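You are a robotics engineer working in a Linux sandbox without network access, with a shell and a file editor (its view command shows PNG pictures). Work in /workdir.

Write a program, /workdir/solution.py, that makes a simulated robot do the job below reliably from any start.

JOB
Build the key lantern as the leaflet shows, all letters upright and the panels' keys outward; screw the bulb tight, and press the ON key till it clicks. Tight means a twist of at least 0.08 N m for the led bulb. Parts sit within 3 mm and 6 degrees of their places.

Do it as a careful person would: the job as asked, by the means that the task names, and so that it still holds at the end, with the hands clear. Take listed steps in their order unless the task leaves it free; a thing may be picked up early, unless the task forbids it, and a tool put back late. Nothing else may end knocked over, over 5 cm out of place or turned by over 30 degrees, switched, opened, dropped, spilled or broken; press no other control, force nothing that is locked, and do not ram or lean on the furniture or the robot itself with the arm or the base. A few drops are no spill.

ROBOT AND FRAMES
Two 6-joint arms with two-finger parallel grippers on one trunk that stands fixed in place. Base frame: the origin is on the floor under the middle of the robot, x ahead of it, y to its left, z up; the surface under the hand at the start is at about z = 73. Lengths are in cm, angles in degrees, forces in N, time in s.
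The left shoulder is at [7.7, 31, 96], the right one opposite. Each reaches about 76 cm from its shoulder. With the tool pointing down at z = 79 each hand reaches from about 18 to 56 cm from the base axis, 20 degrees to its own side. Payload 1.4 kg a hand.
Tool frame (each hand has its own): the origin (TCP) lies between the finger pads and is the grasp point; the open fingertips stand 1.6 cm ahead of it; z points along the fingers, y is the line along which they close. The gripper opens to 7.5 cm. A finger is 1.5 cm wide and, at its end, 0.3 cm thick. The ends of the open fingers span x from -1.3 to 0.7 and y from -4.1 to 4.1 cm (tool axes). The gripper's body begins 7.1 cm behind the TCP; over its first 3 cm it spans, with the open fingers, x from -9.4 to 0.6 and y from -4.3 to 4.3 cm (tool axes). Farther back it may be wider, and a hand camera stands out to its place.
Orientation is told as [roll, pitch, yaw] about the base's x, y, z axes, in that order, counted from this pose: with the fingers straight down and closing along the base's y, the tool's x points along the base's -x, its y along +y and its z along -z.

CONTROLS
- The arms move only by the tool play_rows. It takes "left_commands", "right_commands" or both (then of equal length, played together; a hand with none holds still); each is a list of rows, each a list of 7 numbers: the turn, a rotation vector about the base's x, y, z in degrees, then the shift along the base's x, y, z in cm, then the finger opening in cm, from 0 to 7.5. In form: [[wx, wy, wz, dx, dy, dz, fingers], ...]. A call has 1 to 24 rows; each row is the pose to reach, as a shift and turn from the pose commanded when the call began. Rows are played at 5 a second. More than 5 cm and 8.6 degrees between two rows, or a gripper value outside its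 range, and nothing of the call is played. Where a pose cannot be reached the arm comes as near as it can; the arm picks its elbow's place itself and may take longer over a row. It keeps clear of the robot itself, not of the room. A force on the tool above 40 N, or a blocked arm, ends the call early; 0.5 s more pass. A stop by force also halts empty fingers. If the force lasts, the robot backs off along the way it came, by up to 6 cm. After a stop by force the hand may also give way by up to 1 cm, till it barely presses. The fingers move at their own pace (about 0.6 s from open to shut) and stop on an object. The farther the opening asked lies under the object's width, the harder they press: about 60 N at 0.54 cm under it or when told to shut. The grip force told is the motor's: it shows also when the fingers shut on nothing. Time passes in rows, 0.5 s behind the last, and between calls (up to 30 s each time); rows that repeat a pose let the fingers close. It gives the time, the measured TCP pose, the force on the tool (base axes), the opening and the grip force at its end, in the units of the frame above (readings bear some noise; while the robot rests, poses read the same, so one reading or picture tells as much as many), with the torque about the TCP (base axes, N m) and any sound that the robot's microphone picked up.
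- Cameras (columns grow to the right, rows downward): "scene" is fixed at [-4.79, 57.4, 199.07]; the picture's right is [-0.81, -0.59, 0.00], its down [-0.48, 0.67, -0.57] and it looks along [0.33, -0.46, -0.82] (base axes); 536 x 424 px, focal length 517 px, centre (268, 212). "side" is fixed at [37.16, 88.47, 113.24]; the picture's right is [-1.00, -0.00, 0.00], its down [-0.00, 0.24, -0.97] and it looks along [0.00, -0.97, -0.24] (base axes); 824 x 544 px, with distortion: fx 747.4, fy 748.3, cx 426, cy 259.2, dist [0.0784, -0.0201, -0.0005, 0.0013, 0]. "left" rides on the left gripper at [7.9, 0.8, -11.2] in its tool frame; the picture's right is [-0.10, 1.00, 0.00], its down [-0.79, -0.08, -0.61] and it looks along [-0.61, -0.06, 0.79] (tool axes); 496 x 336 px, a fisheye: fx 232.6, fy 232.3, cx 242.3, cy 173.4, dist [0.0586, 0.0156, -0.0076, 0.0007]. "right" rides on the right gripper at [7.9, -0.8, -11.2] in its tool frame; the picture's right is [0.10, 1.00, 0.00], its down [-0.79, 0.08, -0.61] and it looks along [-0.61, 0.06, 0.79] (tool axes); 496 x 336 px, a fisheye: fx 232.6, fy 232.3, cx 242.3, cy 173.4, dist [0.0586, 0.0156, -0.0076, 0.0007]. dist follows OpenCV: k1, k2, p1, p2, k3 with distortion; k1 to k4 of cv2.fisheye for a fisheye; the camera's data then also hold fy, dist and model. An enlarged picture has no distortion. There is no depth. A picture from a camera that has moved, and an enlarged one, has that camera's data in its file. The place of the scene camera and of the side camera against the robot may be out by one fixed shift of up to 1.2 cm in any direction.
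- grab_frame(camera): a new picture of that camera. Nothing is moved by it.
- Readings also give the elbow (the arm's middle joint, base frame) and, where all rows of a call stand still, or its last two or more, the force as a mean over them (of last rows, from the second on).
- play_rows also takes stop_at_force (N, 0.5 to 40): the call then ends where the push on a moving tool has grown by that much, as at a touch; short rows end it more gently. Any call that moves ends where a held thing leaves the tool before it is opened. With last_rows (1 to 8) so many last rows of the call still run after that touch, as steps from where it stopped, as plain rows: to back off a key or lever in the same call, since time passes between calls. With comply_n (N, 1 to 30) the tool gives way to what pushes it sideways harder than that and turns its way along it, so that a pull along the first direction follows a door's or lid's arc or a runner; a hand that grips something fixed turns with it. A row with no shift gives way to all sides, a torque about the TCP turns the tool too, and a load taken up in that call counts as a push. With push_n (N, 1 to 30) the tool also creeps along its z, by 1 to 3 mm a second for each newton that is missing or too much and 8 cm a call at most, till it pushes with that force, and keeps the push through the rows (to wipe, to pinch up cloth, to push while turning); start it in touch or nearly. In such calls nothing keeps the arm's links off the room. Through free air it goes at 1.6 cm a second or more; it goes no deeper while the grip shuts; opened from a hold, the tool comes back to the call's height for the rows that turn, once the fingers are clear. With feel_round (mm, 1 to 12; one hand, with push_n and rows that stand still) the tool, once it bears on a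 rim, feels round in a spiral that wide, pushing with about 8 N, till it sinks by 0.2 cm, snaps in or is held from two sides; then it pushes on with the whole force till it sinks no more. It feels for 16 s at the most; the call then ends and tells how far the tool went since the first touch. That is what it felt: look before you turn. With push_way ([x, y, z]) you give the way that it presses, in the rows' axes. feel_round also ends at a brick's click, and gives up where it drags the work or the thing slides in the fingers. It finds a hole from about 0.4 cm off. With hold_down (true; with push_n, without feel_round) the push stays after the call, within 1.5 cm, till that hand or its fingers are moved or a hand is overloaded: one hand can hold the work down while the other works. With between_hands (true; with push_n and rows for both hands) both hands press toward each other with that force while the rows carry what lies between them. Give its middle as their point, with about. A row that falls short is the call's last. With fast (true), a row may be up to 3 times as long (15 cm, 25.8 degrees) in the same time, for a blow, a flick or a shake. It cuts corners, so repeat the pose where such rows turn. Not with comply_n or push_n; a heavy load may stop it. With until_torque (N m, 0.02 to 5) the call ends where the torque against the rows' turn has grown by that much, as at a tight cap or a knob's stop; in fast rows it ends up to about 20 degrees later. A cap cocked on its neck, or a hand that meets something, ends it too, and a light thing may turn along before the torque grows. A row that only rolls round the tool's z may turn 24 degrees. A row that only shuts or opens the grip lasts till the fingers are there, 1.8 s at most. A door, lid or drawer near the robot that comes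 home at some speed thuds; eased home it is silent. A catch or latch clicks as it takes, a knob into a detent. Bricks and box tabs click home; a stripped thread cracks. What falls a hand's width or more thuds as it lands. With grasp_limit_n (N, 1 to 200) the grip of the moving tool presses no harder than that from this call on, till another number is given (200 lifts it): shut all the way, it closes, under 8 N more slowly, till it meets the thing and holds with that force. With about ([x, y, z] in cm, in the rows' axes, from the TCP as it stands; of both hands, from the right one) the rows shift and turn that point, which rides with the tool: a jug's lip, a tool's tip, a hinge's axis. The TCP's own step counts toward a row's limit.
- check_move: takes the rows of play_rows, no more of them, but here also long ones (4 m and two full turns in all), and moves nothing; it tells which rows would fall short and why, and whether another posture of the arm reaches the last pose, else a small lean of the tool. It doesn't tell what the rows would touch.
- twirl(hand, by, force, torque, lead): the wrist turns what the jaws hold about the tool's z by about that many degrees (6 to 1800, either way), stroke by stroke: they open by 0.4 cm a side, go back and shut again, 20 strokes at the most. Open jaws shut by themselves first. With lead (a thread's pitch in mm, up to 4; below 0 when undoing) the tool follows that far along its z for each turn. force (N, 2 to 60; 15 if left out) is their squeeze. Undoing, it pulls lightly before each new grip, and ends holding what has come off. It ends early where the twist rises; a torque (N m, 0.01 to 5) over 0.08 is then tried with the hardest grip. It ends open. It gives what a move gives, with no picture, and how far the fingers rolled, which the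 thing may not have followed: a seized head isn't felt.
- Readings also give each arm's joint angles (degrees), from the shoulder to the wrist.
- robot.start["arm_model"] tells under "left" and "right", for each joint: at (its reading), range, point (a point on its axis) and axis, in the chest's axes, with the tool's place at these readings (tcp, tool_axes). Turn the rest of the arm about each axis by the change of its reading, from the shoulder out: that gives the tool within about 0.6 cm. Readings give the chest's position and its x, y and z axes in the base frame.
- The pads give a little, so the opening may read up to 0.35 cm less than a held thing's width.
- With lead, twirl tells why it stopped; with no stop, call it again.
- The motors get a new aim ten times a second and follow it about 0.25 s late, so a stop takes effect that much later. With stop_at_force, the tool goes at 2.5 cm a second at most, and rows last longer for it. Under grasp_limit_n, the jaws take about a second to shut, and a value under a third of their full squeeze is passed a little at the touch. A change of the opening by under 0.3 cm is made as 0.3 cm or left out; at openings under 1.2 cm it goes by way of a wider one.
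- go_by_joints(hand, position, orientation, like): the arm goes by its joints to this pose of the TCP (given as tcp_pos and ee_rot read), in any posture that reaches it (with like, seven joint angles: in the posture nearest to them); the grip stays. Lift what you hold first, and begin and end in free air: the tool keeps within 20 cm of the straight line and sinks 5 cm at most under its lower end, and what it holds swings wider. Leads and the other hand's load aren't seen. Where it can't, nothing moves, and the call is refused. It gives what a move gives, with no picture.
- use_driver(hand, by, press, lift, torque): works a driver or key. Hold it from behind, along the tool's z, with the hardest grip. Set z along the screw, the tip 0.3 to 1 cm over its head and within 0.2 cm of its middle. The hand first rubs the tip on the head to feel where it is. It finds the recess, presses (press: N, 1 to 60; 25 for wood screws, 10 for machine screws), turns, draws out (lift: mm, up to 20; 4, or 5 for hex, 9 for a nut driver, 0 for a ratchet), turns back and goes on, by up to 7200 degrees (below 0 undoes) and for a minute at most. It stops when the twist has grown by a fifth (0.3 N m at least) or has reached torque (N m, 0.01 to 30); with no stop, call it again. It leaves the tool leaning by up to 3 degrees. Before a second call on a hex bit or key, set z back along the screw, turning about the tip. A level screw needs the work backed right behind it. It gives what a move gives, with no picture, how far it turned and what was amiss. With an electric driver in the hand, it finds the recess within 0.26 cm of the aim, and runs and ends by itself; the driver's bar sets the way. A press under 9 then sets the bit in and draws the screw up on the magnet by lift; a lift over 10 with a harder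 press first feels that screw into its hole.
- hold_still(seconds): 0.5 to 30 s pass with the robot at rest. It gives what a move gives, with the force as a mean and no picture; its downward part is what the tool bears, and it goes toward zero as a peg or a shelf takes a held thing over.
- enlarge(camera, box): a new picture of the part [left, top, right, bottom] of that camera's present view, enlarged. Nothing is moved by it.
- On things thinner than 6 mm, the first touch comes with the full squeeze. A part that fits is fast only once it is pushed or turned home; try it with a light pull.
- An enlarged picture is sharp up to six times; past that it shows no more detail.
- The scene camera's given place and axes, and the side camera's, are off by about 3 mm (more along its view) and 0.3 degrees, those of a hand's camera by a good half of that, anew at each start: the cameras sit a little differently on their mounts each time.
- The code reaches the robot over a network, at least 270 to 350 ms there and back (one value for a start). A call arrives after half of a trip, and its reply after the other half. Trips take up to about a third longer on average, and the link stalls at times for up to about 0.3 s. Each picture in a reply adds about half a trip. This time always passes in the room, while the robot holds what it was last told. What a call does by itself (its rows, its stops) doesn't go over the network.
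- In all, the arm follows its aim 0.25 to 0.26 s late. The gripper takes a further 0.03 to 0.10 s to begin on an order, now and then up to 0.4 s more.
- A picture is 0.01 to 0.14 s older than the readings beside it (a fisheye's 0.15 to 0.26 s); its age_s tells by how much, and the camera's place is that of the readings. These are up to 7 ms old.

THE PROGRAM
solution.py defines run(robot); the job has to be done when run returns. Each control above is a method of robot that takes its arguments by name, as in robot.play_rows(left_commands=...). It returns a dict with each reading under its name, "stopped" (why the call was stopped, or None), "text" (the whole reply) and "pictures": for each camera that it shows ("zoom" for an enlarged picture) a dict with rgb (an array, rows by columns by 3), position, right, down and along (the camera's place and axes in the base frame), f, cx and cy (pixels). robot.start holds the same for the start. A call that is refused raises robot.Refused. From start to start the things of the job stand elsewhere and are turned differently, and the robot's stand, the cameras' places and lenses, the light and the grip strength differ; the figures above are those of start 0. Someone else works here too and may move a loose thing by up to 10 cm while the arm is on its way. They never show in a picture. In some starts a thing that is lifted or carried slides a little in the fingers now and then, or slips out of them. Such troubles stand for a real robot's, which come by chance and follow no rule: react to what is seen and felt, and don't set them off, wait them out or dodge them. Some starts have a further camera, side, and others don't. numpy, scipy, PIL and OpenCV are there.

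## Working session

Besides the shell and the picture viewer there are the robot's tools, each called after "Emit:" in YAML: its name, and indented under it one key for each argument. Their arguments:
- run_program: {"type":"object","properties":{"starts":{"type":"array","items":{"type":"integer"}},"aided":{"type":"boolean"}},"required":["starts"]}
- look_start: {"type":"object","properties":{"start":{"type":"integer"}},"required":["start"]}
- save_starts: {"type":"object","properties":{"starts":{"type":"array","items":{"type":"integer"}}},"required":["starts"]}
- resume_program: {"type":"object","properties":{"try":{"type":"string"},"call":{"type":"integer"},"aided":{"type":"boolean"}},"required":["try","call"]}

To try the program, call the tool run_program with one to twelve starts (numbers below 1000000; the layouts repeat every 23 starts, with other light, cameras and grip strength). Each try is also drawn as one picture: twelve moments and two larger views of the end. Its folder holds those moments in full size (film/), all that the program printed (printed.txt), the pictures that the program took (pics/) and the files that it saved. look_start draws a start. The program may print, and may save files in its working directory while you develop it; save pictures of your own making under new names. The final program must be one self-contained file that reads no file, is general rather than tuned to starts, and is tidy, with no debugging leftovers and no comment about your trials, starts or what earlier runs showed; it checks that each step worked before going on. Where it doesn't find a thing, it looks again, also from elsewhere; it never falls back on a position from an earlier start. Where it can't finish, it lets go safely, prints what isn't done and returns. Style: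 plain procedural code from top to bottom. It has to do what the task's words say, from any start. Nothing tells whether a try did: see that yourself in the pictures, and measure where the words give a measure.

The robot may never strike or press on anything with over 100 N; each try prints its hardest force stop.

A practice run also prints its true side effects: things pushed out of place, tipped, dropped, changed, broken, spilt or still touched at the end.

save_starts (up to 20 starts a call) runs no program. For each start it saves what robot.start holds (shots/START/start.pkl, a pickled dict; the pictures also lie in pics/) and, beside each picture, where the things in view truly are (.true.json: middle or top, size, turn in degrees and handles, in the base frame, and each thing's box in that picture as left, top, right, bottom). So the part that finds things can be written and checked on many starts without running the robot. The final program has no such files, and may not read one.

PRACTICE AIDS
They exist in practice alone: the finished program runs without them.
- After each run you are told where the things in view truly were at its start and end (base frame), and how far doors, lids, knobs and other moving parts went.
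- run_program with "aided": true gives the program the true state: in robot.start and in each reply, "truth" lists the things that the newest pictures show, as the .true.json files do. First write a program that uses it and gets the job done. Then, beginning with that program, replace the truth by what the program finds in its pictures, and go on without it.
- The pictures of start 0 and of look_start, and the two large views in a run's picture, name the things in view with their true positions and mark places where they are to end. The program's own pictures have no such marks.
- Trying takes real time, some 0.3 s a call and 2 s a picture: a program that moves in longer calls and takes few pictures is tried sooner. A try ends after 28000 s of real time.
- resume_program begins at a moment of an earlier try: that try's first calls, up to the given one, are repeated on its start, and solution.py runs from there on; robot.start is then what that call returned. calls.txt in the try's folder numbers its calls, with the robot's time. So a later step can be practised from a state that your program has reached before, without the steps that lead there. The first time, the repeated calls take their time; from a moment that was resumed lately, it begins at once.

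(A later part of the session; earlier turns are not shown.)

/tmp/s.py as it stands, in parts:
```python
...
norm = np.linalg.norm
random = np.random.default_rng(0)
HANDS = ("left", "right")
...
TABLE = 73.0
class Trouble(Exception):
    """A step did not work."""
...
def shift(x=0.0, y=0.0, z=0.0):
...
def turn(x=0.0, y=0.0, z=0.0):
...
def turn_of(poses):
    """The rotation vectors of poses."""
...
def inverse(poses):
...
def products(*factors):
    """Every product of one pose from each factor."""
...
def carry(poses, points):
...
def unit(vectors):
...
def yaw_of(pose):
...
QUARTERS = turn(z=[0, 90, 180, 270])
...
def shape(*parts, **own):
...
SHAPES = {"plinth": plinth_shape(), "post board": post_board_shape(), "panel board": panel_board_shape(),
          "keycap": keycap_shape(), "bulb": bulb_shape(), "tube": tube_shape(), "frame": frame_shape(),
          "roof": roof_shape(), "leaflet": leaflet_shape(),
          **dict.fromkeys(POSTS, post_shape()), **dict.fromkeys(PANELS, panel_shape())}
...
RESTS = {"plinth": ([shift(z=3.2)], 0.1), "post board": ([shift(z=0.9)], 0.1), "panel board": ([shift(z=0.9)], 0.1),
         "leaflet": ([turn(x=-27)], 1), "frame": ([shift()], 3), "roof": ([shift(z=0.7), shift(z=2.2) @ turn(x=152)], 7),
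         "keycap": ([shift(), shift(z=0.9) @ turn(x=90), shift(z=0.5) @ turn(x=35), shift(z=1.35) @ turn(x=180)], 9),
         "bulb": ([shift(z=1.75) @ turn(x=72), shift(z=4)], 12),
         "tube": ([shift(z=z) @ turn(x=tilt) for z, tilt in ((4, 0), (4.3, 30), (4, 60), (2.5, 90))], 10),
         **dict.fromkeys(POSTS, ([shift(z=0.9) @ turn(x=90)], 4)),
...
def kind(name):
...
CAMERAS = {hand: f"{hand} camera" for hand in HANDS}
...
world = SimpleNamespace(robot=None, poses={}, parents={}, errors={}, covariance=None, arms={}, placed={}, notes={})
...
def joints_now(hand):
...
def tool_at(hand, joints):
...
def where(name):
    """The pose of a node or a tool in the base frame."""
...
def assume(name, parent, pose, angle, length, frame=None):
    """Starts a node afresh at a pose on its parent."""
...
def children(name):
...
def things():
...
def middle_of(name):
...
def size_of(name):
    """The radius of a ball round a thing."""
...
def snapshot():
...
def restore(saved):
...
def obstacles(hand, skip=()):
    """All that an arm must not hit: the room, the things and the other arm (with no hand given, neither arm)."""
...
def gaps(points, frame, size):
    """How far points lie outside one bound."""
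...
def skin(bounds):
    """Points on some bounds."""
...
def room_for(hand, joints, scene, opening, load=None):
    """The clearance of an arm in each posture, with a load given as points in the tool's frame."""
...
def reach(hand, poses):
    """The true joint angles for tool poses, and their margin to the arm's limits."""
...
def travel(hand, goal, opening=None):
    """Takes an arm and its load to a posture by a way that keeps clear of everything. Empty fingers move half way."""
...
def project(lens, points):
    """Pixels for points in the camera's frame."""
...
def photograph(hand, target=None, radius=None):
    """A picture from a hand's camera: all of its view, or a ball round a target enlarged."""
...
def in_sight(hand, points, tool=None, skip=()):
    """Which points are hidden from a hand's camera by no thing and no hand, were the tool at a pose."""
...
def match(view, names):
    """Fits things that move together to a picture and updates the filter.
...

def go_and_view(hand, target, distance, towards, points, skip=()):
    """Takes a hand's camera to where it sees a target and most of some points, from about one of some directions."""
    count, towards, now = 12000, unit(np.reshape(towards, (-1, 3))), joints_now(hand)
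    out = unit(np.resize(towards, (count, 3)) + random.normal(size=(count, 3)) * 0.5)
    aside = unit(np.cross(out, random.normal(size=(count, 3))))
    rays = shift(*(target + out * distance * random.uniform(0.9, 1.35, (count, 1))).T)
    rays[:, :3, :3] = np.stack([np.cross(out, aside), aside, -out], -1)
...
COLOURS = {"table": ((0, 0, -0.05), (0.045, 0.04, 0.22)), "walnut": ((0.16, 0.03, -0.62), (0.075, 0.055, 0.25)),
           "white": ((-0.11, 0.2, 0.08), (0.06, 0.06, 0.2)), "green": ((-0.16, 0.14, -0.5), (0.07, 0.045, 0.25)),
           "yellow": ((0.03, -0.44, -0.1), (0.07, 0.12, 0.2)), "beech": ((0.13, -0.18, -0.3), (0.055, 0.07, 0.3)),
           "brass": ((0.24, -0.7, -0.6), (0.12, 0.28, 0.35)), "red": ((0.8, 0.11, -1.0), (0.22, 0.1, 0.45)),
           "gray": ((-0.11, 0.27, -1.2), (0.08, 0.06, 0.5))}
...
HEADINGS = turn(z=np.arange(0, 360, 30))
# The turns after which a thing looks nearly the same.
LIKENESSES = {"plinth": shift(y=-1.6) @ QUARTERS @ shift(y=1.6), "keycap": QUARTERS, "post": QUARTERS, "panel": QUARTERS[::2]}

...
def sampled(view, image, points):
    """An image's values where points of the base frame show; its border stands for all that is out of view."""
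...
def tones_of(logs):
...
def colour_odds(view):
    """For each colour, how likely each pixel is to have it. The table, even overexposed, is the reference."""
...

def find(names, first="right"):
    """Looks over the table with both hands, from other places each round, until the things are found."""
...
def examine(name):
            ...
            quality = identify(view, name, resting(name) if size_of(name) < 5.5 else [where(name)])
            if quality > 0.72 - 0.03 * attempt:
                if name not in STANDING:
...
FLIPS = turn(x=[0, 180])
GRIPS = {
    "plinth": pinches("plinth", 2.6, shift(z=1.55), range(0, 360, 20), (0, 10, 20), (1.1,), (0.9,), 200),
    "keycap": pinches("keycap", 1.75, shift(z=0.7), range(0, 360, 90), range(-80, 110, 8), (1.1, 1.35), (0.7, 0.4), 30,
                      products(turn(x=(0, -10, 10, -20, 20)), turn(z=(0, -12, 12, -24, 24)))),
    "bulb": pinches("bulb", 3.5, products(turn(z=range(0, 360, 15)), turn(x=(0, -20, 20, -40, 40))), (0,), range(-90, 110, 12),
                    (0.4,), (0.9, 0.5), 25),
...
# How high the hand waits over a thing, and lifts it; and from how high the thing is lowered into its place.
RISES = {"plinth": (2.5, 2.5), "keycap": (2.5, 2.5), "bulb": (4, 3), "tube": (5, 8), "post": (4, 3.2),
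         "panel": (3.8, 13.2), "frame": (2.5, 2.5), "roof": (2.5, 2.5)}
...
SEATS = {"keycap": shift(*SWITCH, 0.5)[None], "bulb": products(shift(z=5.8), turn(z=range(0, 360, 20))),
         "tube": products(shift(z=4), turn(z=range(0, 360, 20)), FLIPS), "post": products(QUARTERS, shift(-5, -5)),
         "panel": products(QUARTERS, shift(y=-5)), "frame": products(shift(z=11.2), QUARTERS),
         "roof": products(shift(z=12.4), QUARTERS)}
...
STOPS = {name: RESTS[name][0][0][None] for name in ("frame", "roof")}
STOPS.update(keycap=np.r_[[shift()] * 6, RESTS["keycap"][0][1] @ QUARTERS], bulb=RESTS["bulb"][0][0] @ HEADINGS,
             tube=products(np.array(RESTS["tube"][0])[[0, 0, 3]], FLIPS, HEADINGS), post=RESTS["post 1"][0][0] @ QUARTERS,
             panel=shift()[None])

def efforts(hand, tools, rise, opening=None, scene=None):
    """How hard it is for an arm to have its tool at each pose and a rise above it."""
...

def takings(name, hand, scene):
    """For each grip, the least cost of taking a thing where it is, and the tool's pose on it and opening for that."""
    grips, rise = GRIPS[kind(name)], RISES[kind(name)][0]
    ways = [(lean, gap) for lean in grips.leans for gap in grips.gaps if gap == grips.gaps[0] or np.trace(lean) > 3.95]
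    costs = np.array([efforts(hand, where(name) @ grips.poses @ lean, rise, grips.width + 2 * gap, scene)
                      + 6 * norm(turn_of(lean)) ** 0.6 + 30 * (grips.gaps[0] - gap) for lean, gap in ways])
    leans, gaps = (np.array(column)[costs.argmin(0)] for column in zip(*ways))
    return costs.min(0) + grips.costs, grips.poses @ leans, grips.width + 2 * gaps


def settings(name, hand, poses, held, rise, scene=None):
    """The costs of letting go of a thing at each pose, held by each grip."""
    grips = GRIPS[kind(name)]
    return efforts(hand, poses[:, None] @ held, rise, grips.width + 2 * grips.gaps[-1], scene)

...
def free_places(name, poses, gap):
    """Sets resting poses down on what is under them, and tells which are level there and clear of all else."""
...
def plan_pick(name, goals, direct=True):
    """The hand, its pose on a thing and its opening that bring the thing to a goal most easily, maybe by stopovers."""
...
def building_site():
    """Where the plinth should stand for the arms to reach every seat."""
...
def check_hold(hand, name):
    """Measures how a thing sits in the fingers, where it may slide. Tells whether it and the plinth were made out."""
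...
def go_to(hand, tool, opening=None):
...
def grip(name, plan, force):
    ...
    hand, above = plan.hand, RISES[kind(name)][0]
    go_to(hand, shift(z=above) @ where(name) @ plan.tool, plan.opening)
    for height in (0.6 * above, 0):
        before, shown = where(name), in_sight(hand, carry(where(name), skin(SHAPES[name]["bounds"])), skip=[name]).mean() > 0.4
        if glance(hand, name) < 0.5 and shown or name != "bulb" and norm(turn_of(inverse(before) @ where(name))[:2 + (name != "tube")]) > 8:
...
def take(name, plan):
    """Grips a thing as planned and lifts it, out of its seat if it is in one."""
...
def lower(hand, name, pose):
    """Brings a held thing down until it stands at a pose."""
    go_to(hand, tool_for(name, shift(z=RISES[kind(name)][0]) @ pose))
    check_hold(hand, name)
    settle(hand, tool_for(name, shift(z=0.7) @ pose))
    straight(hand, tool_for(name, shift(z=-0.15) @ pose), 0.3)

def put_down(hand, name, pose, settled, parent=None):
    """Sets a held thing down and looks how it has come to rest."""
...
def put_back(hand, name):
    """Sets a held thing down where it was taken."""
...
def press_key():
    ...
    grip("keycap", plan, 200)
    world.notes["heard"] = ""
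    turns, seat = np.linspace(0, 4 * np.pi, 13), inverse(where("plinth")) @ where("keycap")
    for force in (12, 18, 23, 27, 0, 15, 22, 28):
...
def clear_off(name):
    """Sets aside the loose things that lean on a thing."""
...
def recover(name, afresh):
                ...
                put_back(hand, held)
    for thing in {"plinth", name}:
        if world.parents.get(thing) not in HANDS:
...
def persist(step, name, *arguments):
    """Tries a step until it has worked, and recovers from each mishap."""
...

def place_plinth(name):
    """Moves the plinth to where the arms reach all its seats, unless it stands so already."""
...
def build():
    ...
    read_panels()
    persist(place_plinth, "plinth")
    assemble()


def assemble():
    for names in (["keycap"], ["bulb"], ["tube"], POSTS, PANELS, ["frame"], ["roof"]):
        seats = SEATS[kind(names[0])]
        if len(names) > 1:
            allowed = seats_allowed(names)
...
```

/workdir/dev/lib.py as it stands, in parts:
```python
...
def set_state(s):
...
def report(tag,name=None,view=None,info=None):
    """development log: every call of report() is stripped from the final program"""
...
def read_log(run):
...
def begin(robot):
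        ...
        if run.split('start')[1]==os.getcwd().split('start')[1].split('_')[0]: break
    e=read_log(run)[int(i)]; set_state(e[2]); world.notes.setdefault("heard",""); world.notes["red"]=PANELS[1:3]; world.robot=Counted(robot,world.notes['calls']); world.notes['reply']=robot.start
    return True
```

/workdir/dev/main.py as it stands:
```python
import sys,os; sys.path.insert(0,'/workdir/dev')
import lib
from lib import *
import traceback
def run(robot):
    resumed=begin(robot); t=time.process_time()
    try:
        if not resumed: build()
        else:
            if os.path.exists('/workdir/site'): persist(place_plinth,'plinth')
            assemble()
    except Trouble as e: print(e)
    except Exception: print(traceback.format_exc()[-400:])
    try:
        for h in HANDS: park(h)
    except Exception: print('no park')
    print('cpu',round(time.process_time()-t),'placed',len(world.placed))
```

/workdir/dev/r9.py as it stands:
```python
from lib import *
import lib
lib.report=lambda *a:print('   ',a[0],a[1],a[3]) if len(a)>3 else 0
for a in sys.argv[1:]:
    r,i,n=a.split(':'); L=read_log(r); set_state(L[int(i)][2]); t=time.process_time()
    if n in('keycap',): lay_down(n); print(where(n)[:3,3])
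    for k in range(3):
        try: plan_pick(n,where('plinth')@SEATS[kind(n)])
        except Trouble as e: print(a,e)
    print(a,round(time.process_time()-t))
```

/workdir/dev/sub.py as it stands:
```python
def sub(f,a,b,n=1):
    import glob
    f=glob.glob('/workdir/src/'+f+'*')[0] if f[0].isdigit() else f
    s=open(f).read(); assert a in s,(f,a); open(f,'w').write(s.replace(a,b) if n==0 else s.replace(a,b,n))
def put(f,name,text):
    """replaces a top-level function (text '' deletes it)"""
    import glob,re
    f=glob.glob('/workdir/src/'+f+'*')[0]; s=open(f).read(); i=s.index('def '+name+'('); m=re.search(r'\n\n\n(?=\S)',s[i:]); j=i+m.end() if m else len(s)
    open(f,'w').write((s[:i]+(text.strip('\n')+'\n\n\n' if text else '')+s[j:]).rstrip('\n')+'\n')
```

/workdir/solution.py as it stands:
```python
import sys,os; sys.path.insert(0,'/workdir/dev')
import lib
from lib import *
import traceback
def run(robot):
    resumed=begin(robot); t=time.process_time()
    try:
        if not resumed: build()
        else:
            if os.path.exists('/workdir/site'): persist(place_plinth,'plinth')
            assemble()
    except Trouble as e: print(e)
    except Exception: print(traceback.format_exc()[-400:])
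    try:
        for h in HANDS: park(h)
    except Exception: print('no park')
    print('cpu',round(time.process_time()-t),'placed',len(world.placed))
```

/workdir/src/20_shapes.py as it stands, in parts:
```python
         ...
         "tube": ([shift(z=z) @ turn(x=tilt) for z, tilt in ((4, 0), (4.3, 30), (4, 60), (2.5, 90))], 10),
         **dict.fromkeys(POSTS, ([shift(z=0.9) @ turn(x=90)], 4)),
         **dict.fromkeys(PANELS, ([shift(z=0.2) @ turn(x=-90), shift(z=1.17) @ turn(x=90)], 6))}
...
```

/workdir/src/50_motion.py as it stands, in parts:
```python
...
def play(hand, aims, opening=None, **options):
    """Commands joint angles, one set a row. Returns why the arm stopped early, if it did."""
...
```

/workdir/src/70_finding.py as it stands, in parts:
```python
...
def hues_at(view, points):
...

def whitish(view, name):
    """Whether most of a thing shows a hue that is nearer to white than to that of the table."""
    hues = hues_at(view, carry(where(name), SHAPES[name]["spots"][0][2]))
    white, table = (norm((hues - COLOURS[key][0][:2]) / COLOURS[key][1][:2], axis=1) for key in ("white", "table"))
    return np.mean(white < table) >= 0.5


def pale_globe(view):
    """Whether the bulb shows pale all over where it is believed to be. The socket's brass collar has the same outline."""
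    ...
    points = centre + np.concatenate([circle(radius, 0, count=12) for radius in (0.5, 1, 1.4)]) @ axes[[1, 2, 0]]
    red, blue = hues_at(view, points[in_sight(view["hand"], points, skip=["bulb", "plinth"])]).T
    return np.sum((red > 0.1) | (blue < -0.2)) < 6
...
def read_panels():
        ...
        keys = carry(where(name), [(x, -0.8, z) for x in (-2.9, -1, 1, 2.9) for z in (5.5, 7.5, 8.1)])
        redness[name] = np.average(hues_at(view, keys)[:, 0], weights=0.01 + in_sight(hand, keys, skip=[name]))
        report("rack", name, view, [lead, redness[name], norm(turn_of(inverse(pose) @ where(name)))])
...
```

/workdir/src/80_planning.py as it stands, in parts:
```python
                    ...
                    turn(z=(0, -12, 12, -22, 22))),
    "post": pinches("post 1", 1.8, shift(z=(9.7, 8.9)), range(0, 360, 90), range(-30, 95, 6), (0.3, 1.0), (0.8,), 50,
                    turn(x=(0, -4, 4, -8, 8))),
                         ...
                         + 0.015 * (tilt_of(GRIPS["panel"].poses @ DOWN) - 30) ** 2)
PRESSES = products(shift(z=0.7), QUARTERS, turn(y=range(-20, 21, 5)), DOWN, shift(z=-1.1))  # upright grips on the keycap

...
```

```bash
cd /workdir/dev; cat > z.py <<'E'
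from lib import *
L=read_log('032_start117')
for i in (203,205,206,207,208,209,210,211,212,213):
    print(i,L[i][0],[(t['name'],np.round(t['centre'],1).tolist(),np.round(t['size'],1).tolist(),round(t['yaw'])) for t in L[i][5] or [] if 'panel' in t['name']])
print(L[203][5][0])
E
python3 z.py; python3 - <<'E'
from PIL import Image
im=Image.open('/workdir/runs/032_start117/film.png'); print(im.size)
E
ls /workdir/runs/032_start117/film
```

```text
203 refit panel 1 [('cream key panel', [36.2, 34.1, 79.4], [9.1, 1.4, 11.0], -95), ('red key panel', [41.5, 33.6, 79.4], [9.1, 1.4, 11.0], -95), ('cream key panel', [52.3, 32.7, 79.4], [9.1, 1.4, 11.0], -95), ('red key panel', [46.9, 33.1, 79.4], [9.1, 1.4, 11.0], -95), ('panel board', [44.5, 28.3, 74.9], [25.0, 24.0, 3.9], -95)]
205 TROUBLE panel 1 [('cream key panel', [36.1, 34.0, 79.4], [9.1, 1.4, 11.0], -95), ('red key panel', [41.5, 33.6, 79.4], [9.1, 1.4, 11.0], -95), ('cream key panel', [52.3, 32.7, 79.4], [9.1, 1.4, 11.0], -95), ('red key panel', [46.9, 33.1, 79.4], [9.1, 1.4, 11.0], -95), ('panel board', [44.4, 28.3, 74.9], [25.0, 24.0, 3.9], -95)]
206 wide right [('cream key panel', [36.1, 34.0, 79.4], [9.1, 1.4, 11.0], -95), ('red key panel', [41.5, 33.6, 79.4], [9.1, 1.4, 11.0], -95), ('cream key panel', [52.3, 32.7, 79.4], [9.1, 1.4, 11.0], -95), ('red key panel', [46.9, 33.1, 79.4], [9.1, 1.4, 11.0], -95), ('panel board', [44.4, 28.3, 74.9], [25.0, 24.0, 3.9], -95)]
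207 wide right [('cream key panel', [36.1, 34.0, 79.4], [9.1, 1.4, 11.0], -95), ('red key panel', [41.5, 33.6, 79.4], [9.1, 1.4, 11.0], -95), ('cream key panel', [52.3, 32.7, 79.4], [9.1, 1.4, 11.0], -95), ('red key panel', [46.9, 33.1, 79.4], [9.1, 1.4, 11.0], -95), ('panel board', [44.4, 28.3, 74.9], [25.0, 24.0, 3.9], -95)]
208 wide right [('cream key panel', [36.1, 34.0, 79.4], [9.1, 1.4, 11.0], -95), ('red key panel', [41.5, 33.6, 79.4], [9.1, 1.4, 11.0], -95), ('cream key panel', [52.3, 32.7, 79.4], [9.1, 1.4, 11.0], -95), ('red key panel', [46.9, 33.1, 79.4], [9.1, 1.4, 11.0], -95), ('panel board', [44.4, 28.3, 74.9], [25.0, 24.0, 3.9], -95)]
209 wide right [('cream key panel', [36.1, 34.0, 79.4], [9.1, 1.4, 11.0], -95), ('red key panel', [41.5, 33.6, 79.4], [9.1, 1.4, 11.0], -95), ('cream key panel', [52.3, 32.7, 79.4], [9.1, 1.4, 11.0], -95), ('red key panel', [46.9, 33.1, 79.4], [9.1, 1.4, 11.0], -95)]
210 wide left [('cream key panel', [36.1, 34.0, 79.4], [9.1, 1.4, 11.0], -95), ('red key panel', [41.5, 33.6, 79.4], [9.1, 1.4, 11.0], -95), ('cream key panel', [52.3, 32.7, 79.4], [9.1, 1.4, 11.0], -95), ('red key panel', [46.9, 33.1, 79.4], [9.1, 1.4, 11.0], -95), ('panel board', [44.4, 28.3, 74.9], [25.0, 24.0, 3.9], -95)]
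211 wide left [('cream key panel', [36.1, 34.0, 79.4], [9.1, 1.4, 11.0], -95), ('red key panel', [41.5, 33.6, 79.4], [9.1, 1.4, 11.0], -95), ('cream key panel', [52.3, 32.7, 79.4], [9.1, 1.4, 11.0], -95), ('red key panel', [46.9, 33.1, 79.4], [9.1, 1.4, 11.0], -95), ('panel board', [44.4, 28.3, 74.9], [25.0, 24.0, 3.9], -95)]
212 wide left [('cream key panel', [36.1, 34.0, 79.4], [9.1, 1.4, 11.0], -95), ('red key panel', [41.5, 33.6, 79.4], [9.1, 1.4, 11.0], -95), ('cream key panel', [52.3, 32.7, 79.4], [9.1, 1.4, 11.0], -95), ('red key panel', [46.9, 33.1, 79.4], [9.1, 1.4, 11.0], -95), ('panel board', [44.4, 28.3, 74.9], [25.0, 24.0, 3.9], -95)]
213 wide left [('cream key panel', [36.1, 34.0, 79.4], [9.1, 1.4, 11.0], -95), ('red key panel', [41.5, 33.6, 79.4], [9.1, 1.4, 11.0], -95), ('cream key panel', [52.3, 32.7, 79.4], [9.1, 1.4, 11.0], -95), ('red key panel', [46.9, 33.1, 79.4], [9.1, 1.4, 11.0], -95), ('panel board', [44.4, 28.3, 74.9], [25.0, 24.0, 3.9], -95)]
{'name': 'lantern plinth', 'centre': [36.8, 0.5, 75.7], 'size': [14.0, 17.2, 5.4], 'yaw': 106.0, 'tilt': 0, 'foot_top_z': [73.0, 78.4]}
(1280, 1000)
00_0s.png
01_52s.png
02_113s.png
03_185s.png
04_299s.png
05_474s.png
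06_727s.png
07_896s.png
08_1104s.png
09_1360s.png
10_1681s.png
11_2064s.png
```

```bash
cd /workdir/dev; cat > /tmp/e.py <<'E'
from sub import *
sub('80','"tube": (5, 8), "post": (4, 3.2),','"tube": (6, 8), "post": (5.3, 3.2),')
sub('80','''STOPS.update(keycap=np.r_[[shift()] * 6, RESTS["keycap"][0][1] @ QUARTERS], bulb=RESTS["bulb"][0][0] @ HEADINGS,
             tube=products(np.array(RESTS["tube"][0])[[0, 0, 3]], FLIPS, HEADINGS), post=RESTS["post 1"][0][0] @ QUARTERS,
             panel=shift()[None])''','''STOPS.update(keycap=products(np.array(RESTS["keycap"][0])[[0, 0, 0, 1, 1, 3]], QUARTERS),
             tube=products(np.array(RESTS["tube"][0])[[0, 0, 3]], FLIPS, HEADINGS), bulb=RESTS["bulb"][0][0] @ HEADINGS,
             post=RESTS["post 1"][0][0] @ QUARTERS, panel=shift()[None])''')
put('80','takings','''
def takings(name, hand, scene):
    """For each grip, the least cost of taking a thing where it is, and the tool's pose on it and opening for that."""
    grips, rise, costs, ways = GRIPS[kind(name)], RISES[kind(name)][0], [], []
    for lean, gap in itertools.product(grips.leans, grips.gaps):
        angle = norm(turn_of(lean))
        if gap == grips.gaps[0] or angle < 25:
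            opening = min(grips.width + 2 * gap + 1.3 * np.sin(np.radians(angle)), 7.5)
            effort = efforts(hand, where(name) @ grips.poses @ lean, rise, opening, scene)
            costs.append(effort + 6 * angle ** 0.6 + 30 * (grips.gaps[0] - gap))
            ways.append((lean, opening))
    leans, openings = (np.array(column)[np.argmin(costs, 0)] for column in zip(*ways))
    return np.min(costs, 0) + grips.costs, grips.poses @ leans, openings
''')
put('70','hues_at','''
def tones_at(view, points):
    return tones_of(np.log(sampled(view, view["rgb"], points) + 8.0) - world.arms[view["hand"]].table)
''')
put('70','whitish','''
def whitish(view, name):
    """Whether most of what shows of a thing is bright, with a hue nearer to white than to that of the table."""
    points = carry(where(name), SHAPES[name]["spots"][0][2])
    tones = tones_at(view, points[in_sight(view["hand"], points, skip=[name])])
    white, table = (norm(((tones - COLOURS[key][0]) / COLOURS[key][1])[:, :2], axis=1) for key in ("white", "table"))
    return np.sum((white < table) & (tones[:, 2] > -0.4)) > len(tones) / 2
''')
sub('70','red, blue = hues_at(view,','red, blue, _ = tones_at(view,')
sub('70','np.average(hues_at(view, keys)','np.average(tones_at(view, keys)')
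sub('70','"keycap": QUARTERS, "post": QUARTERS, "panel": QUARTERS[::2]}','''"keycap": QUARTERS, "panel": QUARTERS[::2],
              "post": products(shift(z=5.15), turn(x=[0, 180]), shift(z=-5.15), QUARTERS)}''')
sub('70','''def find(names, first="right"):''','''def share_shown(view, name):
    """How much of a thing lies in a picture with nothing else in front of it."""
    points = carry(where(name), skin(SHAPES[name]["bounds"]))
    seen = carry(inverse(where(CAMERAS[view["hand"]])), points)
    at = project(view, seen)
    inside = (seen[:, 2] > 3) & (at > 0).all(1) & (at < view["rgb"].shape[1::-1]).all(1)
    return np.mean(inside & in_sight(view["hand"], points, skip=[name] + children(name)))


def look_round(hand, skip):
    """Makes sure that nobody has moved the things that stand or lie near a hand."""
    view = photograph(hand)
    odds = colour_odds(view)
    for name in things():
        near = norm((middle_of(name) - where(hand)[:3, 3])[:2]) < 18 + size_of(name)
        if near and world.parents[name] is None and name not in ("leaflet", skip) and share_shown(view, name) > 0.25:
            colour, _, points = SHAPES[name]["spots"][0]
            points = carry(where(name), points)
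            share = sampled(view, odds[colour], points[in_sight(hand, points, skip=[name])])
            saved = snapshot()
            quality, evidence = match(view, [name] + children(name))
            restore(saved)
            report("round", name, view, [share_shown(view, name), quality, evidence, share.mean() if len(share) else 1.0])
            gone = quality < 0.3 and evidence < -15 if size_of(name) > 6 else quality < 0.45 and (share < 0.3).all()
            if gone and share_shown(view, name) > 0.5 and world.notes["moved"].count(name) < 2:
                world.notes["moved"].append(name)
                raise Trouble(f"the {name} has been moved")


def find(names, first="right"):''')
sub('70','''            if quality > 0.72 - 0.03 * attempt:''','''            if quality > 0.72 - 0.03 * attempt and share_shown(view, name) > 0.6 - 0.06 * attempt:''')
put('60','go_and_view','''
def viewpoints(hand, target, distance, towards, count=12000):
    """Free postures from which a hand's camera sees a target from about one of some directions, best first, and their costs."""
    out = unit(np.resize(towards, (count, 3)) + random.normal(size=(count, 3)) * 0.5)
    aside = unit(np.cross(out, random.normal(size=(count, 3))))
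    rays = shift(*(target + out * distance * random.uniform(0.9, 1.35, (count, 1))).T)
    rays[:, :3, :3] = np.stack([np.cross(out, aside), aside, -out], -1)
    tools = rays @ turn(y=random.uniform(12, 19, count)) @ turn(x=random.uniform(-12, 12, count))
    joints, margin = reach(hand, tools @ shift(*-world.poses[CAMERAS[hand]][:3, 3]))
    costs = np.degrees(np.arccos((out @ towards.T).max(1))) + 0.25 * np.abs(joints - joints_now(hand)).max(1)
    order = np.argsort(costs)
    order = order[margin[order] > 5][:2500]
    order = order[room_for(hand, joints[order], obstacles(hand), 7.5) > 3] if len(order) else order
    order = np.r_[order[:30], order[30::len(order) // 70 + 1]]
    return list(zip(joints[order], costs[order]))


def go_and_view(hand, target, distance, towards, points, skip=()):
    """Takes a hand's camera to where it sees a target and most of some points, from farther off if it must."""
    best = (np.inf, None)
    for farther in (0, 6, 12):
        for joints, cost in viewpoints(hand, target, distance + farther, unit(np.reshape(towards, (-1, 3)))):
            unseen = 1 - in_sight(hand, points, tool_at(hand, joints), skip).mean()
            best = min(best, (cost + 150 * unseen + 4 * farther, joints), key=lambda item: item[0])
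        if best[0] < 110:
            break
    if best[1] is None:
        raise Trouble(f"the {hand} camera finds no place to look from")
    travel(hand, best[1], 7.5)
''')
sub('50','world.notes["heard"] = ""\n    for hand','world.notes.update(heard="", moved=[])\n    for hand')
sub('90','''    go_to(hand, shift(z=above) @ where(name) @ plan.tool, plan.opening)
''','''    go_to(hand, shift(z=above) @ where(name) @ plan.tool, plan.opening)
    look_round(hand, name)
''')
sub('90','''@ pose))
    check_hold(hand, name)
''','''@ pose))
    look_round(hand, name)
    check_hold(hand, name)
''')
sub('95','''    for thing in {"plinth", name}:''','''    for thing in dict.fromkeys([*world.notes["moved"][-1:], "plinth", name]):''')
put('95','place_plinth','''
def at_site():
    off = inverse(world.notes.get("site", shift())) @ where("plinth")
    return norm(off[:3, 3]) < 1.5 and abs(yaw_of(off)) < 8


def place_plinth(name):
    """Moves the plinth to where the arms reach all its seats, unless it stands so already."""
    for _ in range(3):
        if world.parents[name] not in HANDS:
            if not at_site():
                world.notes["site"] = building_site()
            if at_site():
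                return
            clear_off(name)
            take(name, plan_pick(name, world.notes["site"][None]))
        site = world.notes["site"]
        if free_places(name, shift(z=-TABLE) @ site[None], 0.3)[1][0]:
            put_down(world.parents[name], name, site, site)
        else:
            put_back(world.parents[name], name)
''')
sub('95','''    persist(place_plinth, "plinth")
    report("DONE", "plinth")
''','')
sub('95','''        seats = SEATS[kind(names[0])]
''','''        if "bulb" not in world.placed:
            persist(place_plinth, "plinth")
            report("DONE", "plinth")
        seats = SEATS[kind(names[0])]
''')
sub('lib.py','world.notes.setdefault("heard","");','world.notes.setdefault("heard",""); world.notes.setdefault("moved",[]);')
sub('main.py','''            if os.path.exists('/workdir/site'): persist(place_plinth,'plinth')
''','''            if not os.path.exists('/workdir/site'): world.notes.setdefault('site',where('plinth'))
''')
E
PYTHONPATH=. python3 /tmp/e.py; python3 build.py /tmp/s.py; python3 r8.py 037_start180:59:keycap; python3 r9.py 037_start180:59:keycap
```

```text
undefined set() lines 2190 long 12
keycap at [ 57.12 -58.58  74.35] axis [ 0.05  0.06 -1.  ]
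left unreachable -158.0 -158.0
right n=722 best 0.20 by room tilt 22 margin 2
right n=722 best 0.16 by room tilt 33 margin 19
right n=722 best 0.12 by room tilt 12 margin 4
right takings [57.95 90.26   inf   inf   inf   inf]
truth [{'name': 'red keycap', 'centre': [56.6, -58.5, 73.7], 'size': [1.8, 1.8, 1.4], 'yaw': 161.0, 'tilt': 180, 'foot_top_z': [73.0, 74.3]}]
[ 57.12 -58.58  74.36]
    plan keycap ('right', 328, 44, 30)
    plan keycap ('right', 328, 44, 30)
    plan keycap ('right', 323, 44, 30)
037_start180:59:keycap 3
```

```bash
cd /workdir/dev; cat > z.py <<'E'
from lib import *
import lib
lib.report=lambda *a:print('   ',a[0],a[1],a[3]) if len(a)>3 else 0
for r in ('037_start182','037_start183'):
    L=read_log(r); i=[k for k,e in enumerate(L) if e[0]=='plan post 2'][0]
    for k in range(5):
        set_state(L[i][2]); n='post 2'; c=middle_of(n)
        for _ in range(1000):
            p=shift(*(c[:2]+random.normal(size=2)*7))@turn(z=random.uniform(0,360))@RESTS[n][0][0]@QUARTERS[random.integers(4)]@shift(z=-5)
            P,f=free_places(n,p[None],0.1)
            if f[0]: break
        assume(n,None,P[0],1,.1); t=time.process_time()
        print(r,P[0][:3,3],P[0][:3,2])
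        try: plan_pick(n,where('plinth')@SEATS['post'][[k%4]])
        except Trouble as e: print(e)
E
python3 z.py
```

```text
037_start182 [ 44.73 -26.37  74.82] [-0.76 -0.65  0.  ]
no way to bring the post 2 to its place
037_start182 [ 44.17 -34.94  74.82] [-0.15  0.99  0.  ]
    plan post 2 ('right', 319, 19, 0)
037_start182 [ 47.75 -10.18  73.9 ] [0.98 0.17 0.  ]
no way to bring the post 2 to its place
037_start182 [ 60.51 -20.62  73.9 ] [-0.56  0.83  0.  ]
    plan post 2 ('right', 329, 32, 12)
037_start182 [47.08 -3.03 73.9 ] [ 0.83 -0.56  0.  ]
no way to bring the post 2 to its place
037_start183 [ 55.63 -40.47  74.8 ] [-1.   -0.09  0.  ]
no way to bring the post 2 to its place
037_start183 [ 66.61 -18.91  73.9 ] [-1.  -0.1  0. ]
no way to bring the post 2 to its place
037_start183 [ 44.94 -40.98  74.8 ] [0.98 0.22 0.  ]
no way to bring the post 2 to its place
037_start183 [ 56.1 -21.   73.9] [0.91 0.41 0.  ]
no way to bring the post 2 to its place
037_start183 [ 59.54 -18.1   73.9 ] [ 0.61 -0.79  0.  ]
no way to bring the post 2 to its place
```

```bash
cd /workdir/dev; cat > /tmp/e.py <<'E'
from sub import *
sub('80','range(0, 360, 90), range(-30, 95, 6), (0.3, 1.0), (0.8,), 50,','range(0, 360, 90), range(-96, 97, 6), (0.3, 1.0), (0.8,), 50,')
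sub('80','''PRESSES =''','''GRIPS["post"].costs += 20 * (GRIPS["post"].poses[:, 2, 0] > 0.55)
PRESSES =''')
E
PYTHONPATH=. python3 /tmp/e.py; cat > y.py <<'E'
from lib import *
for t in (-40,40): print((turn(y=-t)@DOWN)[2,0])
print(len(GRIPS['post'].poses))
E
python3 y.py; python3 z.py
```

```text
0.6427876096865393
-0.6427876096865395
528
037_start182 [ 44.73 -26.37  74.82] [-0.76 -0.65  0.  ]
    plan post 2 ('right', 128, 40, 0)
037_start182 [ 56.94 -11.97  73.9 ] [-0.91  0.41  0.  ]
    plan post 2 ('right', 332, 43, 6)
037_start182 [ 46.31 -10.48  73.9 ] [ 0.87 -0.49  0.  ]
    plan post 2 ('right', 147, 60, 7)
037_start182 [ 53.66 -15.79  73.9 ] [-0.09  1.    0.  ]
    plan post 2 ('right', 136, 48, 6)
037_start182 [ 33.7  -27.17  74.82] [0.98 0.22 0.  ]
    plan post 2 ('right', 48, 31, 12)
037_start183 [ 49.48 -49.02  74.8 ] [0.66 0.75 0.  ]
    plan post 2 ('right', 165, 72, 6)
037_start183 [ 67.55 -27.46  73.9 ] [-0.14  0.99  0.  ]
no way to bring the post 2 to its place
037_start183 [ 64.79 -35.55  73.9 ] [0.14 0.99 0.  ]
no way to bring the post 2 to its place
037_start183 [ 67.53 -29.17  73.9 ] [-0.17  0.99  0.  ]
no way to bring the post 2 to its place
037_start183 [ 45.71 -43.23  74.8 ] [0.97 0.23 0.  ]
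no way to bring the post 2 to its place
```

```bash
cd /workdir/dev; cat > /tmp/e.py <<'E'
from sub import *
sub('70','"post": products','"post": products')
sub('20','([shift(z=0.9) @ turn(x=90)], 4))','([shift(z=0.9) @ turn(x=90)], 7))')
sub('main.py','''def run(robot):
''','''def hooks():
    """drops.txt: 'start height name' lets that thing fall once, as a slip would"""
    s=os.getcwd().split('start')[1].split('_')[0]
    todo={' '.join(l.split()[2:]):float(l.split()[1]) for l in open('/workdir/drops.txt') if l.split()[:1]==[s]}
    old=lib.lift
    def lift2(hand,height):
        n=(children(hand) or [None])[0]
        if n in todo:
            h=todo.pop(n); old(hand,h); w=world.arms[hand].width
            play(hand,[world.arms[hand].aim]*4,w+1.0); play(hand,[world.arms[hand].aim]*4,0)
            raise Trouble('INJECTED drop')
        old(hand,height)
    lib.lift=lift2
def run(robot):
    hooks()
''')
E
PYTHONPATH=. python3 /tmp/e.py; cp main.py ../solution.py; cat > ../drops.txt <<'E'
230 4 post 2
232 4 post 4
234 4 panel 2
237 4 frame
242 4 roof
244 4 post 1
246 4 panel 3
248 4 post 3
E
python3 -c "
for s in (230,232,234,237,242,244,246,248,249,231,235,245): print(s,s%23,end='; ')"
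```

```text
230 0; 232 2; 234 4; 237 7; 242 12; 244 14; 246 16; 248 18; 249 19; 231 1; 235 5; 245 15; 
```

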